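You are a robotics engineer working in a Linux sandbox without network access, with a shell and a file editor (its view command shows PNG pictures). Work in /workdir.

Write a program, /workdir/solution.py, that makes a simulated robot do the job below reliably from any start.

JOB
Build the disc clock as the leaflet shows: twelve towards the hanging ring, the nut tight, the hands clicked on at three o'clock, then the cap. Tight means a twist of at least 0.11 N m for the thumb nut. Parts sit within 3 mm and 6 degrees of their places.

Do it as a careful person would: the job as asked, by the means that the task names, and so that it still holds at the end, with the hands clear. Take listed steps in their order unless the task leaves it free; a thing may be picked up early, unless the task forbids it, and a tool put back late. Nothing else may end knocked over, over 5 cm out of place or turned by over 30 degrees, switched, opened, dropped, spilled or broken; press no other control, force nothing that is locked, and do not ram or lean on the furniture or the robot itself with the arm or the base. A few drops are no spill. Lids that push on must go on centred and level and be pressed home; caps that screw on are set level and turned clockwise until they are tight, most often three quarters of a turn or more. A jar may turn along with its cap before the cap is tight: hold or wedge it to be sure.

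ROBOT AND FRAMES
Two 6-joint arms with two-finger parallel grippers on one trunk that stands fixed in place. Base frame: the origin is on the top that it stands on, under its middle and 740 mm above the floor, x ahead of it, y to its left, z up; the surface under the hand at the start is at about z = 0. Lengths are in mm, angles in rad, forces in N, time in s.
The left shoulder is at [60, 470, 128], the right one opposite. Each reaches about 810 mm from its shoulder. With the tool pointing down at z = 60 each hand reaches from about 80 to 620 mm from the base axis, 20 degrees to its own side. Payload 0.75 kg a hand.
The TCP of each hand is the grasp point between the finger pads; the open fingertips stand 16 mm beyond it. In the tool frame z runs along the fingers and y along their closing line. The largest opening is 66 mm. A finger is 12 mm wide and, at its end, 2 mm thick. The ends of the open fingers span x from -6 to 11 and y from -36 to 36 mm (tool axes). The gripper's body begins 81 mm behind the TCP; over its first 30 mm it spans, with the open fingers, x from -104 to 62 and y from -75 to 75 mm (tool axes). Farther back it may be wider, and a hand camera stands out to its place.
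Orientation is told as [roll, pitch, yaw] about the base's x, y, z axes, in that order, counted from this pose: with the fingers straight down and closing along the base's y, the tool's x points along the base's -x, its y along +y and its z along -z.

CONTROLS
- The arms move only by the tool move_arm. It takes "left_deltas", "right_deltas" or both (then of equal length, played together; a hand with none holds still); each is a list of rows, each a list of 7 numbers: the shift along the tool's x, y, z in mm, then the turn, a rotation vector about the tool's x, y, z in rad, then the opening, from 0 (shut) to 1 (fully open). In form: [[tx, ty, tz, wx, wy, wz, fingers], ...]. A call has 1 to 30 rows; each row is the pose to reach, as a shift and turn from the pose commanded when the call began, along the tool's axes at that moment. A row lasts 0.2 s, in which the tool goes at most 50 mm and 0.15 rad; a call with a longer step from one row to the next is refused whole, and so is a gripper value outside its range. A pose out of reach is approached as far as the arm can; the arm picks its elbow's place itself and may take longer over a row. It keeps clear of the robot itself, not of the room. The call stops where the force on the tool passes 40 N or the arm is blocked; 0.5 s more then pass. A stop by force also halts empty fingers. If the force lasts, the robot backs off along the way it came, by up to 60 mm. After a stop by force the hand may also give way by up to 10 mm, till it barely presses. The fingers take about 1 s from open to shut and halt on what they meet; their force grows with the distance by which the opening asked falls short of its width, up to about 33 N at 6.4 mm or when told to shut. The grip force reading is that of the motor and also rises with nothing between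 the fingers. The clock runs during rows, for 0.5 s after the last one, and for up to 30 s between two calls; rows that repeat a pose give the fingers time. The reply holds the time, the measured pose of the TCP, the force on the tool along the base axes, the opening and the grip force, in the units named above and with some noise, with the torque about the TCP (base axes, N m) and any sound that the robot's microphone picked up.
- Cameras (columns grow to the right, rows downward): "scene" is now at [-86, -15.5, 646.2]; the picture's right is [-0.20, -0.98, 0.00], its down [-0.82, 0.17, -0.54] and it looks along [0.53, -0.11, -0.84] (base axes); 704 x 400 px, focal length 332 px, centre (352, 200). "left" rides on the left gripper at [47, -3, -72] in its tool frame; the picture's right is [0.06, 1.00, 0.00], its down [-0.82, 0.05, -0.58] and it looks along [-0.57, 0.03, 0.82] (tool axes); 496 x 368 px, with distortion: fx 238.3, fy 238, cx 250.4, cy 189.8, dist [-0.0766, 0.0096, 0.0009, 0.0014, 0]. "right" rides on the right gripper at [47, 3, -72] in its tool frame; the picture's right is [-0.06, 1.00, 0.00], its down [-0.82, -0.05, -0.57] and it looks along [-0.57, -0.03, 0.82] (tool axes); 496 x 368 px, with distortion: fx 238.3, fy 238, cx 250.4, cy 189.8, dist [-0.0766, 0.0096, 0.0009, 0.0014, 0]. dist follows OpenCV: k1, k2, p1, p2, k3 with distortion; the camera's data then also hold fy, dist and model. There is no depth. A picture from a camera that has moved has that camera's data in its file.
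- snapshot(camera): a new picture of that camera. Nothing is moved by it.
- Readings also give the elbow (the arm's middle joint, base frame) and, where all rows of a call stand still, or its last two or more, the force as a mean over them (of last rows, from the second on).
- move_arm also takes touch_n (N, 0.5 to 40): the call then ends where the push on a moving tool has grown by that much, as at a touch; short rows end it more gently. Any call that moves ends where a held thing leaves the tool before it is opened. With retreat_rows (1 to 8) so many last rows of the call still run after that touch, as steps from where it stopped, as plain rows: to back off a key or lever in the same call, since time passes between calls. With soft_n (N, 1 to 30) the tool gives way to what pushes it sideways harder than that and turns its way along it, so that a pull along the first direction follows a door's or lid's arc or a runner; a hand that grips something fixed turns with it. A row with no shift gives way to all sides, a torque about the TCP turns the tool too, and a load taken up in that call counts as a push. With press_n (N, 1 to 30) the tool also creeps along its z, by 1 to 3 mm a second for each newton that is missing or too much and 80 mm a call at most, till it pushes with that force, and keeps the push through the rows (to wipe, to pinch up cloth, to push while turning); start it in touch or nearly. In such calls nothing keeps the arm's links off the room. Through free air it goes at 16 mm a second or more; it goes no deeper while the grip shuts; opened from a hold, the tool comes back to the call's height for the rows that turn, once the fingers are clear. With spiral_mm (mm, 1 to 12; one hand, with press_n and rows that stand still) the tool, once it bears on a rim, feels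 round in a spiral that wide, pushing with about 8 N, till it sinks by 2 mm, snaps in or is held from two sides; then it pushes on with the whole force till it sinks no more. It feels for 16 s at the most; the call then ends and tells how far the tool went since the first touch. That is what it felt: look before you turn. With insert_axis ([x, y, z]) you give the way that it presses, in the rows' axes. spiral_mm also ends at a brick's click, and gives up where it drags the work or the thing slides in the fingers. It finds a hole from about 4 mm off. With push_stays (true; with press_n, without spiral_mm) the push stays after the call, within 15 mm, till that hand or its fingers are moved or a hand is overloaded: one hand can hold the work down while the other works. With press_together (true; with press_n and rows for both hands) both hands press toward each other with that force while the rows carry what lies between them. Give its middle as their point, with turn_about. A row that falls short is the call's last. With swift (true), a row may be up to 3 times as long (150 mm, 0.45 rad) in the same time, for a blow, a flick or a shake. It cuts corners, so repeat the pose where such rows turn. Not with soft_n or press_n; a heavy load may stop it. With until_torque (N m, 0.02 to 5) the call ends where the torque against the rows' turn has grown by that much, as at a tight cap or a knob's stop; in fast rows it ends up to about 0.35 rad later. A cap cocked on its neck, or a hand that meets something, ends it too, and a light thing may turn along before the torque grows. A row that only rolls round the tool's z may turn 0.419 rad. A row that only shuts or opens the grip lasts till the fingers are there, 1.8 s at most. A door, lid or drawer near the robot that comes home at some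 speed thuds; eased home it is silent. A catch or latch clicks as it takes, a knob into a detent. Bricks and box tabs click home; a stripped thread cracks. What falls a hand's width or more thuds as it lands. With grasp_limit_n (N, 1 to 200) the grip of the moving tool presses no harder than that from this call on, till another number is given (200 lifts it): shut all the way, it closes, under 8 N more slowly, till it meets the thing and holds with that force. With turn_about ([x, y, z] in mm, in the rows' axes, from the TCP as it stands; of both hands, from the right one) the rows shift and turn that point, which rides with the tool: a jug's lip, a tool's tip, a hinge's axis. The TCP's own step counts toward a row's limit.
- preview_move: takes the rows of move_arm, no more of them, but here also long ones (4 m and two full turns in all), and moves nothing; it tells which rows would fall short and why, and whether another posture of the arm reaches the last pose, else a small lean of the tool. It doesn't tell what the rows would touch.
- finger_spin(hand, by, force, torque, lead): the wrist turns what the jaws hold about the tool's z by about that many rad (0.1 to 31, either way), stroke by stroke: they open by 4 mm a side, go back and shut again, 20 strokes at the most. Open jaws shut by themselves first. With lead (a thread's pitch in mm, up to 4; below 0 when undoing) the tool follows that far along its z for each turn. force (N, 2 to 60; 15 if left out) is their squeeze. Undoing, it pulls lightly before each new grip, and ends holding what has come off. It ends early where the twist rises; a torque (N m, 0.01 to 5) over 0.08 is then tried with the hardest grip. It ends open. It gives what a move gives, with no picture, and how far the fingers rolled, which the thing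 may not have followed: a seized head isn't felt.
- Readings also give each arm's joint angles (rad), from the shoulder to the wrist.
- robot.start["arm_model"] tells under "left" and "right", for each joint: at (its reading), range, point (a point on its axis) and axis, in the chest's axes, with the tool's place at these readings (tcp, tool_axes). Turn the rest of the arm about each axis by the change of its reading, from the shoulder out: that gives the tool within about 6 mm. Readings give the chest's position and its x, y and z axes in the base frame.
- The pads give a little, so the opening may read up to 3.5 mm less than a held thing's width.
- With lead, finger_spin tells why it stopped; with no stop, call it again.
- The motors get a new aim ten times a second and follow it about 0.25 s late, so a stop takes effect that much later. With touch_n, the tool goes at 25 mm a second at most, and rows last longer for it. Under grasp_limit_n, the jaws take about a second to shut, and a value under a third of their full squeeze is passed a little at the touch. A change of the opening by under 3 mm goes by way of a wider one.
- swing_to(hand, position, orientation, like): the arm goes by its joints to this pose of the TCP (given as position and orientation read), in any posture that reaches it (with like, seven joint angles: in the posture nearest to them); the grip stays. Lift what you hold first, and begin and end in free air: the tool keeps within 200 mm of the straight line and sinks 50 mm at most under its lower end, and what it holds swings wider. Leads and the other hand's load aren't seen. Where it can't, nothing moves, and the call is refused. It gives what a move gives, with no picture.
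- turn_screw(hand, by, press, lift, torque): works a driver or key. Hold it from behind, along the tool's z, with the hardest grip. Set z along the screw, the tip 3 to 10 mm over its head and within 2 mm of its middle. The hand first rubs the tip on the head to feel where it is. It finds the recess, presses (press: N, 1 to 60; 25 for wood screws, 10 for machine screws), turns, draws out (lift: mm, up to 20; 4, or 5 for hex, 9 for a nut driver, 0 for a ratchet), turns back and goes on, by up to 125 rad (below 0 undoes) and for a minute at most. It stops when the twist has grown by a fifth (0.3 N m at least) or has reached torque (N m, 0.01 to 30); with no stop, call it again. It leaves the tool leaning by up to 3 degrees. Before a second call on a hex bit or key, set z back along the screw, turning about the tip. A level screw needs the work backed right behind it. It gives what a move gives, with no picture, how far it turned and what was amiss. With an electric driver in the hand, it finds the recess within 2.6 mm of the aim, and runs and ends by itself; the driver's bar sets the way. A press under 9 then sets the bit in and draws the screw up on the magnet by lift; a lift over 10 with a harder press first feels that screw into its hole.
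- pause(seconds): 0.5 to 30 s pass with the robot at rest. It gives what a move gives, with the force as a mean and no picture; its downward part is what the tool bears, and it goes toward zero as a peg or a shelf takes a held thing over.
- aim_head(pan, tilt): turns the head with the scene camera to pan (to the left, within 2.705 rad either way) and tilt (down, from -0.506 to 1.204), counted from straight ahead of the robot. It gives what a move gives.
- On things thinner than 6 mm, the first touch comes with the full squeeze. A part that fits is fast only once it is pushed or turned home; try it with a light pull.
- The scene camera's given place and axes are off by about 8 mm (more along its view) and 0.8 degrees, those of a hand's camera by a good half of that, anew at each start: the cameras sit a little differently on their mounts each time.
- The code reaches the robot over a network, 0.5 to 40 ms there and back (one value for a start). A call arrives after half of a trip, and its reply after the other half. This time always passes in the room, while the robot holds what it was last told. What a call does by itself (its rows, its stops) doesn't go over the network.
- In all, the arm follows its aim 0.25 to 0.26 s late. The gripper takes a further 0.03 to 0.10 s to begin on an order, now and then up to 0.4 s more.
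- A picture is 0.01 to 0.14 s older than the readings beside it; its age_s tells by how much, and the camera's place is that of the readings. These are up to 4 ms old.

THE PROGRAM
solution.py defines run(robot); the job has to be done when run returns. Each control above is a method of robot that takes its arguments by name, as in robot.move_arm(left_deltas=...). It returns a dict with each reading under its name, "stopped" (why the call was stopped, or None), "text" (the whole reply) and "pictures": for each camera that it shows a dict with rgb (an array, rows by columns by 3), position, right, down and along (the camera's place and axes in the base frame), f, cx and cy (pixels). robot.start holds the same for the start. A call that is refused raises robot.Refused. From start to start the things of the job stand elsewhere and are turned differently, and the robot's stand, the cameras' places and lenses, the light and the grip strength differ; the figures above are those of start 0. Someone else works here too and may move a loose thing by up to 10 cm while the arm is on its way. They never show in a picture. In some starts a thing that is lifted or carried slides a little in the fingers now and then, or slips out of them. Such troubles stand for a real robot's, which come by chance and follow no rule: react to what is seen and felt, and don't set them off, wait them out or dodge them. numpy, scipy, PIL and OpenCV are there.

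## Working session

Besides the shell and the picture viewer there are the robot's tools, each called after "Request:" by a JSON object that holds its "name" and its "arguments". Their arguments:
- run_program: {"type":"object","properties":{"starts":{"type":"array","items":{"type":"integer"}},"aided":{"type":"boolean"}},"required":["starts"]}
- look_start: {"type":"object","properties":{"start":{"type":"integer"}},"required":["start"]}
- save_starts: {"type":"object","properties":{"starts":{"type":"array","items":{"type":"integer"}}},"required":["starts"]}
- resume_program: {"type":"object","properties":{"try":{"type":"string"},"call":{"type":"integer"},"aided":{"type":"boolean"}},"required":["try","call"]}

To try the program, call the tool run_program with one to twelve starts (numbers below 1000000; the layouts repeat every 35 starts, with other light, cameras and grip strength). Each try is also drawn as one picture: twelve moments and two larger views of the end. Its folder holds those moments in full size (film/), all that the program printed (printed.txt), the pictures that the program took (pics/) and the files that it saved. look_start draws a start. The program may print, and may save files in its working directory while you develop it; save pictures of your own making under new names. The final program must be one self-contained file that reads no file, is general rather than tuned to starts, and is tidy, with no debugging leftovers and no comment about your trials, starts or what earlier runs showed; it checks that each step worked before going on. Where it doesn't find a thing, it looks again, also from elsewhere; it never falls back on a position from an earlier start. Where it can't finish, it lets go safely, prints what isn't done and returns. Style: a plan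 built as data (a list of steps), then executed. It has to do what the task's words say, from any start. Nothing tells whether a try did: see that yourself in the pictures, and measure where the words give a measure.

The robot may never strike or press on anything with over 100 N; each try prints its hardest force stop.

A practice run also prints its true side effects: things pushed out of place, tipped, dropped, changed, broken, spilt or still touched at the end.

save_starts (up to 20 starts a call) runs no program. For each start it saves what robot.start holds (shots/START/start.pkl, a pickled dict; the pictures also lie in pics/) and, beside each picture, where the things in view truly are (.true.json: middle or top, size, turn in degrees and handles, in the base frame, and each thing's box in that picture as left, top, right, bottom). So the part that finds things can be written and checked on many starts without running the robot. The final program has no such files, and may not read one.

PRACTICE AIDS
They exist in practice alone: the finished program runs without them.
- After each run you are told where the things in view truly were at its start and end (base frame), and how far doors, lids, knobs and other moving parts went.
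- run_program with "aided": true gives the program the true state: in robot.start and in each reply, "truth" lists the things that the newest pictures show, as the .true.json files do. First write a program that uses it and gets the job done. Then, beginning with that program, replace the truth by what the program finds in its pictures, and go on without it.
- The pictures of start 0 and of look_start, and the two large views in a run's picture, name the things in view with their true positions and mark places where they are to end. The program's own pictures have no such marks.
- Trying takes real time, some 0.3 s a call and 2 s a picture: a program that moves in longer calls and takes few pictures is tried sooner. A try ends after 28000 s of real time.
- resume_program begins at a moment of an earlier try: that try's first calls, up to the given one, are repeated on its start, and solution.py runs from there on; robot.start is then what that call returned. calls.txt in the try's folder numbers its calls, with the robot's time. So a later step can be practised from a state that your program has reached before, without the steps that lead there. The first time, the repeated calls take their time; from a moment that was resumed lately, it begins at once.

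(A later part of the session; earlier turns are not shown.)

```bash
cd /workdir && ls && wc -l src/*.py
```

```text
__pycache__
an1.py
an2.py
an20.py
an21.py
an3.py
an4.py
an5.py
an6.py
an7.py
an8.py
an9.py
build.py
dbg.py
dev.py
devrun.py
ex1.py
ex2.py
ex3.py
ex4.py
ex5.py
ex6.py
grid.py
holds.py
k1.py
kin.py
lg.py
lib.py
mont.py
mont2.py
off.py
pics
pv.py
runs
shots
solution.py
src
start0
sub.py
t1.py
t10.py
t11.py
t2.py
t3.py
t30.py
t4.py
t5.py
t6.py
t7.py
t8.py
t9.py
tab.py
tc.py
th.py
tl.py
tl2.py
tmp
tp.py
tw.py
v.py
vis.py
x.py
yaws.py
z.py
  146 src/a_geometry.py
  355 src/b_picture.py
  218 src/c_survey.py
  206 src/d_arm.py
   99 src/e_parts.py
  142 src/f_room.py
  216 src/g_scout.py
  414 src/h_builder.py
   53 src/i_plan.py
 1849 total
```

```bash
cd /workdir && cat src/a_geometry.py src/b_picture.py
```

```text
"""Builds the disc clock with a two-armed robot.

The head camera tells roughly where things lie. The hand cameras fit outlines to
their pictures, which locates each part and at the same time calibrates the arms
against the plaque and the parts board. PLAN, at the end, lists the steps.
Lengths are in mm and angles in rad. A frame is a 4 x 4 matrix.
"""
from dataclasses import dataclass
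from functools import cached_property

import cv2
import numpy as np
from scipy.spatial.transform import Rotation

DEG = np.pi / 180
UP = np.array([0.0, 0.0, 1.0])
FINGERS_DOWN = np.diag([-1.0, 1.0, -1.0])


class Trouble(Exception):
    """Something did not work out; the text says what."""


# ---------------------------------------------------------------- geometry

def turn(vector):
    return cv2.Rodrigues(np.asarray(vector, float))[0]


def turn_vector(matrix):
    return Rotation.from_matrix(matrix).as_rotvec()


def frame(position=(0, 0, 0), rotation=np.eye(3)):
    result = np.eye(4)
    result[:3, :3], result[:3, 3] = rotation, position
    return result


def level_frame(position, yaw=0.0):
    return frame(position, turn(UP * yaw))


def tool_frame(position, yaw):
    """The frame of a tool that points straight down."""
    return frame(position, turn(UP * yaw) @ FINGERS_DOWN)


def inverse(a):
    return frame(-a[:3, :3].T @ a[:3, 3], a[:3, :3].T)


def placed(a, points):
    return np.asarray(points, float) @ a[:3, :3].T + a[:3, 3]


def shifted(a, shift):
    return frame(a[:3, 3] + shift, a[:3, :3])


def raised(a, height):
    """Frame a, lifted to this height if it is lower."""
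    return shifted(a, UP * max(0.0, height - a[2, 3]))


def turned(a, angle):
    """Frame a, turned about its own z axis."""
    return a @ level_frame((0, 0, 0), angle)


def nudged(a, step):
    """Frame a, shifted by step[:3] and turned about its origin by step[3:]."""
    return frame(a[:3, 3] + step[:3], turn(step[3:]) @ a[:3, :3])


def difference(a, b):
    """The step that nudges frame a onto frame b."""
    return np.r_[b[:3, 3] - a[:3, 3], turn_vector(b[:3, :3] @ a[:3, :3].T)]


def length(vector):
    return float(np.linalg.norm(vector))


def apart(points, spot):
    """The distance from spot, seen from above."""
    return np.linalg.norm(np.asarray(points)[..., :2] - spot[:2], axis=-1)


def unit(vectors):
    vectors = np.asarray(vectors, float)
    return vectors / np.maximum(np.linalg.norm(vectors, axis=-1, keepdims=True), 1e-9)


def wrapped(angle, period=2 * np.pi):
    return (angle + period / 2) % period - period / 2


def heading(a):
    """The direction of the frame's x axis, seen from above."""
    return float(np.arctan2(a[1, 0], a[0, 0]))


def tool_yaw(a):
    return float(np.arctan2(-a[1, 0], -a[0, 0]))


def lean(a):
    """The angle between the frame's z axis and the vertical."""
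    return float(np.arccos(min(1.0, abs(a[2, 2]))))


def bearing(angle):
    return np.array([np.cos(angle), np.sin(angle), 0.0])


def circle(radius, count, centre=(0, 0), gap=0.0):
    """Points and outward normals of a circle, less a gap of that angle to each side of the x axis."""
    angles = gap + (np.arange(count) + 0.5) * 2 * (np.pi - gap) / count
    normals = np.c_[np.cos(angles), np.sin(angles)]
    return centre + radius * normals, normals


def blade(along, half_widths, spacing):
    """Points and outward normals of both sides of a shape that lies along the x axis."""
    x = np.arange(along[0] + 1.5, along[-1] - 2.5, spacing)
    y = np.interp(x, along, half_widths)
    normals = unit(np.c_[-np.gradient(y, x), np.ones_like(x)])
    return np.r_[np.c_[x, y], np.c_[x, -y]], np.r_[normals, normals * [1, -1]]


def square(half, corner, spacing):
    """Points and outward normals of a square with round corners."""
    count = round(2 * (half - corner) / spacing)
    along = ((np.arange(count) + 0.5) / count * 2 - 1) * (half - corner)
    count = max(1, round(corner * np.pi / 2 / spacing))
    angles = (np.arange(count) + 0.5) / count * np.pi / 2
    arc = np.c_[np.cos(angles), np.sin(angles)]
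    points = np.r_[np.c_[np.full_like(along, half), along], half - corner + corner * arc]
    normals = np.r_[np.tile([1.0, 0.0], (len(along), 1)), arc]
    quarters = [turn(UP * k * np.pi / 2)[:2, :2] for k in range(4)]
    return np.vstack([points @ q.T for q in quarters]), np.vstack([normals @ q.T for q in quarters])


def at_height(points, height):
    return np.c_[points, np.broadcast_to(height, len(points))]


# ---------------------------------------------------------------- pictures

FINGER_END = 16.0                    # how far the fingertips stand beyond the TCP
FINGER_FRONT, FINGER_BACK = 8.45, -1.5   # the ends of a fingertip along the tool's x


def brightness(colours):
    return np.log(colours.mean(-1) + 8)


def darkness(colours):
    return -brightness(colours)


def purpleness(colours):
    return ((colours[..., 0] + colours[..., 2]) / 2 - colours[..., 1]) / (colours.mean(-1) + 10)


def warmth(colours):
    return (colours[..., 0] - colours[..., 2]) / (colours.mean(-1) + 10)


def coolness(colours):
    return -warmth(colours)


def paleness(colours):
    return np.log(colours.min(-1) + 15)


def yellowness(colours):
    return (colours[..., 1] - colours[..., 2]) / (colours.mean(-1) + 25)


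def blueness(colours):
    return -yellowness(colours)


def redness(colours):
    return (colours[..., 0] - colours[..., 1] - np.abs(colours[..., 1] - colours[..., 2])) / (colours.mean(-1) + 25)


def red_tinge(colours):
    return np.minimum(redness(colours), 0.4)


class Picture:
    """A camera's picture with its lens. Its true frame, camera, is set by the survey."""

    def __init__(self, name, data, width=None):
        self.name, self.width = name, width
        self.rgb = np.asarray(data["rgb"], np.float32)
        self.focal = np.array([data["f"], data.get("fy", data["f"])])
        self.centre = np.array([data["cx"], data["cy"]])
        self.distortion = np.array(data.get("dist", np.zeros(5)), float)
        axes = np.c_[data["right"], data["down"], data["along"]]
        self.read = frame(data["position"], Rotation.from_matrix(axes).as_matrix())
        self.camera = self.read
        self.tool = None
        self.clear = np.zeros(self.rgb.shape[:2], np.uint8)
        self.clear[3:-3, 3:-3] = 1

    def pixels(self, points):
        """Where points, given in the camera's frame, show in the picture."""
        depth = np.maximum(points[..., 2], 1e-3)
        x, y = points[..., 0] / depth, points[..., 1] / depth
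        r2 = np.minimum(x * x + y * y, 2.6)
        k1, k2, p1, p2, k3 = self.distortion
        gain = 1 + r2 * (k1 + r2 * (k2 + r2 * k3))
        bent = np.stack([x * gain + 2 * p1 * x * y + p2 * (r2 + 2 * x * x),
                         y * gain + p1 * (r2 + 2 * y * y) + 2 * p2 * x * y], -1)
        return np.clip(bent * self.focal + self.centre, -2e4, 2e4)

    def project(self, points):
        """Where points, given in the base frame, show in the picture."""
        return self.pixels(placed(inverse(self.camera), points))

    def colours(self, pixels):
        pixels = np.asarray(pixels, np.float32)
        grid = pixels if pixels.ndim == 3 else pixels[None]
        found = cv2.remap(self.rgb, grid, None, cv2.INTER_LINEAR, borderMode=cv2.BORDER_REPLICATE)
        return found if pixels.ndim == 3 else found[0]

    def shows(self, pixels):
        """Which pixels lie in the picture and are not hidden."""
        rows, columns = self.clear.shape
        index = np.rint(pixels).astype(int)
        return self.clear[np.clip(index[..., 1], 0, rows - 1), np.clip(index[..., 0], 0, columns - 1)] > 0

    def hide(self, polygon, margin=2):
        corners = [np.rint(polygon).astype(np.int32)]
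        cv2.fillPoly(self.clear, corners, 0)
        cv2.polylines(self.clear, corners, True, 0, 2 * margin + 1)

    def hide_body(self, points):
        """Marks what a convex thing with these points, given in the base frame, covers."""
        points = placed(inverse(self.camera), points)
        points = points[points[:, 2] > 0.6 * np.linalg.norm(points[:, :2], axis=1)]
        if len(points) > 2:
            self.hide(cv2.convexHull(self.pixels(points).astype(np.float32))[:, 0])

    def hide_fingers(self, mount):
        """Marks what the fingers and their carriage cover; mount is the camera in the tool's frame."""
        view = inverse(mount)
        for side in (-1, 1):
            front = np.array([FINGER_FRONT, side * self.width / 2, FINGER_END])
            back = np.array([FINGER_BACK, side * self.width / 2, FINGER_END])
            outer = front + [8.4, side * 20.7, -46.0]
            edge = self.pixels(placed(view, [outer + [0, side * 60, 0], outer, front, back,
                                             back + [-12.4, side * 2.1, -40.0]]))
            far = self.centre[0] + side * 900
            self.hide(np.r_[edge, [[edge[-1, 0], 600], [far, 600], [far, edge[0, 1]]]])

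    @cached_property
    def edge_maps(self):
        """For each of twelve directions, from 0 to 1: how clearly the colour changes that way."""
        smooth = cv2.GaussianBlur(np.log(self.rgb + 20), (0, 0), 1.0)
        across, down = (cv2.Sobel(smooth, cv2.CV_32F, *order, scale=1 / 8) for order in ((1, 0), (0, 1)))
        slopes = np.array([np.linalg.norm(across * np.cos(angle) + down * np.sin(angle), axis=-1)
                           for angle in np.arange(12) * 15 * DEG], np.float32)
        return np.maximum(slopes - np.roll(slopes, 6, axis=0), 0) / (slopes + 0.03)

    def clutter(self, points):
        """From 0 to 1: how far edges show at these points. What is hidden counts as doubtful."""
        pixels = self.project(points)
        columns, rows = np.clip(np.rint(pixels).astype(int), 0, np.array(self.clear.shape[::-1]) - 1).T
        return float(np.mean(np.where(self.shows(pixels), self.edge_maps[:, rows, columns].max(0), 0.35) ** 2))

    def trace(self, pixels, normals, quality, contrast, reach):
        """Follows each outward normal to where quality drops most or, with none, the colour changes most.

        Returns the edge's pixels, to a fraction, and which of them are good.
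        """
        steps = np.arange(-reach - 3, reach + 3.01, 0.5)
        line = pixels[:, None] + normals[:, None] * steps[:, None]
        across = np.c_[-normals[:, 1], normals[:, 0]][:, None] * 0.8
        profile = (self.colours(line - across) + self.colours(line) + self.colours(line + across)) / 3
        value = quality(profile) if quality else np.log(profile + 20)
        drop = value[:, 2:-10] - value[:, 10:-2]
        drop = drop + 0.5 * (value[:, 4:-8] - value[:, 8:-4])
        if not quality:
            drop = np.linalg.norm(drop, axis=-1)
        seen = self.shows(line)
        drop[~(seen[:, 2:-10] & seen[:, 10:-2])] = 0
        best = (drop * (1 - 0.3 * (steps[6:-6] / reach) ** 2)).argmax(1)
        each = np.arange(len(pixels))
        window = profile[each[:, None], best[:, None] + np.arange(1, 12)]
        inside, outside = window[:, :2].mean(1), window[:, -2:].mean(1)
        step = inside - outside
        share = ((window - outside[:, None]) * step[:, None]).sum(-1) / ((step * step).sum(-1)[:, None] + 1e-6)
        share = np.clip(share, -0.2, 1.2)
        offset = (share.sum(1) - (share[:, 0] + share[:, -1]) / 2) / 2 - 2.5
        good = (drop[each, best] > 1.3 * contrast) & (np.abs(offset) < 1.5)
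        return pixels + normals * (steps[best + 6] + offset)[:, None], good


class Edge:
    """A stretch of outline: points and outward normals in a thing's own frame."""

    def __init__(self, points, normals, quality, contrast, noise=0.5, tangents=None):
        self.points = np.asarray(points, float).reshape(-1, 3)
        self.normals = np.asarray(normals, float).reshape(-1, 3)
        self.tangents = np.cross(UP, self.normals) if tangents is None else np.asarray(tangents, float)
        self.quality, self.contrast, self.noise = quality, contrast, noise

    def project(self, picture, view):
        """The points that show if view leads from the thing to the camera, their pixels and outward normals."""
        points, axes = placed(view, self.points), view[:3, :3].T
        pixels = picture.pixels(points)
        along = unit(picture.pixels(points + 0.2 * self.tangents @ axes) - pixels)
        across = np.c_[-along[:, 1], along[:, 0]]
        across *= np.sign(((picture.pixels(points + 0.2 * self.normals @ axes) - pixels) * across).sum(1))[:, None]
        use = picture.shows(pixels) & (points[:, 2] > 20)
        return self.points[use], pixels[use], across[use]

    def find(self, picture, view, reach):
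        """Looks for the edge within reach pixels of where view puts it."""
        self.used, self.found, self.across = self.project(picture, view)
        self.expected = len(self.used)
        if self.expected:
            found, good = picture.trace(self.found, self.across, self.quality, self.contrast, reach)
            self.used, self.found, self.across = self.used[good], found[good], self.across[good]

    def misses(self, picture, view):
        return ((picture.pixels(placed(view, self.used)) - self.found) * self.across).sum(1)


class Fit:
    """Adjusts parameters, from a guess and its covariance, until outlines lie on a picture's edges.

    views(x) gives, by name, each thing's frame in the camera's; outline(name, view) gives its edges.
    """

    def __init__(self, picture, views, outline, guess, covariance, reaches):
        x, prior = guess.copy(), np.linalg.inv(covariance)
        nudges = np.diag(np.sqrt(np.diag(covariance)) * 1e-3)
        for reach in reaches:
            now = views(x)
            self.edges = [(name, edge) for name, view in now.items() for edge in outline(name, view)]
            for name, edge in self.edges:
                edge.find(picture, now[name], reach)
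            noise = np.concatenate([np.full(len(edge.used), edge.noise) for _, edge in self.edges])
            start, misses = x.copy(), self.misses(picture, now)
            slopes = np.array([(self.misses(picture, views(x + d)) - misses) / d.sum() for d in nudges]).T
            for width in np.geomspace(reach, max(0.35, reach / 6), 6):
                left = misses + slopes @ (x - start)
                weights = 1 / (1 + (left / width) ** 2) ** 2 / (noise * max(1.0, reach / 3)) ** 2
                information = prior + slopes.T @ (slopes * weights[:, None])
                x = x - np.linalg.solve(information, prior @ (x - guess) + slopes.T @ (weights * left))
        self.x, self.covariance = x, np.linalg.inv(information)
        self.surprise = float((x - guess) @ prior @ (x - guess))
        now = views(x)
        self.hits, self.expected = dict.fromkeys(now, 0), dict.fromkeys(now, 0)
        for name, edge in self.edges:
            self.hits[name] += int((np.abs(edge.misses(picture, now[name])) < 0.9).sum())
            self.expected[name] += edge.expected
        closeness = (1 / (1 + (self.misses(picture, now) / 0.5) ** 2)).sum() / max(sum(self.expected.values()), 25)
        self.merit = closeness - 0.01 * min(self.surprise, 15)

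    def misses(self, picture, views):
        return np.concatenate([edge.misses(picture, views[name]) for name, edge in self.edges])

    def share(self, name):
        """The part of a thing's visible outline that was found in place."""
        return self.hits[name] / max(self.expected[name], 1)


class Wall:
    """An upright wall round a shape.

    Its edge is seen at height near where it faces the camera, else at height far; None leaves that side out.
    """

    def __init__(self, shape, near, far, quality=None, contrast=0.2, noise=0.6):
        (self.points, self.normals), self.heights = shape, np.array([far, near], float)
        self.manner = quality, contrast, noise

    def edge(self, view):
        facing = ((inverse(view)[:2, 3] - self.points) * self.normals).sum(1) > 0
        heights = self.heights[facing.astype(int)]
        use = np.isfinite(heights)
        return Edge(at_height(self.points, heights)[use], at_height(self.normals, 0)[use], *self.manner)


class Post:
    """The two flanks of a thin upright cylinder."""

    def __init__(self, radius, foot, top):
        self.radius, self.heights = radius, np.arange(foot, top, 1.0)

    def edge(self, view):
        flank = np.cross(UP, unit(inverse(view)[:3, 3] * [1, 1, 0]))
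        normals = np.repeat([flank, -flank], len(self.heights), axis=0)
        points = self.radius * normals + np.tile(self.heights, 2)[:, None] * UP
        return Edge(points, normals, None, 0.2, 0.6, tangents=np.tile(UP, (len(points), 1)))


class Shape:
    """What a thing looks like from close by: walls and posts in its own frame."""

    def __init__(self, *features):
        self.features = features

    def outline(self, view):
        return [feature.edge(view) for feature in self.features]

    def match(self, picture, eye, guesses, reach):
        """Slides the outline of each guess over the picture, by up to reach pixels across and down.

        Returns the frames so found, the best first. They are given like eye, the frame of the camera.
        """
        margin, room, found = max(reach), inverse(eye), []
        maps = np.pad(picture.edge_maps * picture.clear, ((0, 0), (margin, margin), (margin, margin)))
        for guess in guesses:
            edges = self.outline(room @ guess)
            total = np.zeros((2 * reach[1] + 1, 2 * reach[0] + 1))
            for edge in edges:
                _, pixels, across = edge.project(picture, room @ guess)
                ways = np.rint(np.arctan2(across[:, 1], across[:, 0]) / (15 * DEG)).astype(int) % 12
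                for way, (column, row) in zip(ways, np.rint(pixels).astype(int) + margin - reach):
                    total += maps[way, row:row + total.shape[0], column:column + total.shape[1]]
            row, column = np.unravel_index(total.argmax(), total.shape)
            spots = picture.pixels(placed(room, guess[:3, 3] + np.eye(3, k=-1)))
            shift = np.linalg.lstsq((spots[1:] - spots[0]).T, np.subtract([column, row], reach), rcond=1e-3)[0]
            found.append((total.max(), shifted(guess, np.r_[shift, 0])))
        return [guess for _, guess in sorted(found, key=lambda each: -each[0])]

    def fit(self, picture, eye, guesses, reach, doubt, tries=1):
        """Fits the thing's frame from the best matching guesses, with so much doubt in its shift and turn."""
        room, fits = inverse(eye), []
        for guess in self.match(picture, eye, guesses, reach)[:tries]:
            fit = Fit(picture, lambda x: {"thing": room @ nudged(guess, x)}, lambda name, view: self.outline(view),
                      np.zeros(6), np.diag(np.square(doubt)), (4, 2, 2))
            fit.frame, fit.quality = nudged(guess, fit.x), fit.hits["thing"] / max(fit.expected["thing"], 25)
            fits.append(fit)
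        return max(fits, key=lambda fit: fit.quality - 0.003 * fit.surprise)


class Cue:
    """Pairs of spots to both sides of a shape's outline; inside, quality is higher by contrast or more."""

    def __init__(self, shape, heights, gaps, quality, contrast):
        points, normals = shape
        self.sides = [at_height(points + gap * normals, heights) for gap in (-gaps[0], gaps[1])]
        self.quality, self.contrast = quality, contrast

    def sample(self, picture, points):
        pixels = picture.project(points)
        return np.where(picture.shows(pixels), self.quality(picture.colours(pixels)), np.nan)

    def votes(self, inside, outside):
        return np.nan_to_num(np.clip((inside - outside) / self.contrast, -1, 1))


class Probe:
    """Finds a thing roughly by its colours, on a grid of cell mm. It looks the same when turned by period."""

    def __init__(self, cues, cell, period=0.0):
        self.cues, self.cell = cues, cell
        self.extent = max(np.linalg.norm(side[:, :2], axis=1).max() for cue in cues for side in cue.sides)
        self.yaws = np.linspace(0, period, int(period * self.extent / (2 * cell)) + 1, endpoint=False)

    def score(self, picture, place):
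        """From -1 to 1: how well the thing shows at place."""
        return float(np.mean([cue.votes(*(cue.sample(picture, placed(place, side)) for side in cue.sides)).mean()
                              for cue in self.cues]))

    def search(self, picture, area, height, allowed=None, yaws=None, count=1):
        """The best scores and places at this height; area gives the lowest and the highest x and y."""
        pad = int(self.extent / self.cell) + 2
        rows, columns = (np.subtract(area[1], area[0]) / self.cell).astype(int) + 1
        grid = np.stack(np.meshgrid(area[0][0] + self.cell * np.arange(-pad, rows + pad),
                                    area[0][1] + self.cell * np.arange(-pad, columns + pad),
                                    [height], indexing="ij"), -1)[:, :, 0]
        views = {(cue, z): cue.sample(picture, grid + z * UP) for cue in self.cues for z in set(cue.sides[0][:, 2])}
        best, best_yaw = np.full((rows, columns), -1.0), np.zeros((rows, columns))
        for yaw in self.yaws if yaws is None else yaws:
            total = 0
            for cue in self.cues:
                cells = [pad + np.rint(side @ turn(UP * yaw)[:2].T / self.cell).astype(int) for side in cue.sides]
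                total += np.mean([cue.votes(*(views[cue, z][i:i + rows, j:j + columns] for i, j in pair))
                                  for z, *pair in zip(cue.sides[0][:, 2], *cells)], axis=0) / len(self.cues)
            total = cv2.blur(total, (3, 3))
            best_yaw[total > best] = yaw
            best = np.maximum(best, total)
        grid, found = grid[pad:-pad, pad:-pad], []
        if allowed:
            best[~allowed(grid)] = -1
        for _ in range(count):
            cell = np.unravel_index(best.argmax(), best.shape)
            found.append((float(best[cell]), level_frame(grid[cell], best_yaw[cell])))
            best[np.linalg.norm(grid - grid[cell], axis=-1) < self.extent] = -1
        return found
```

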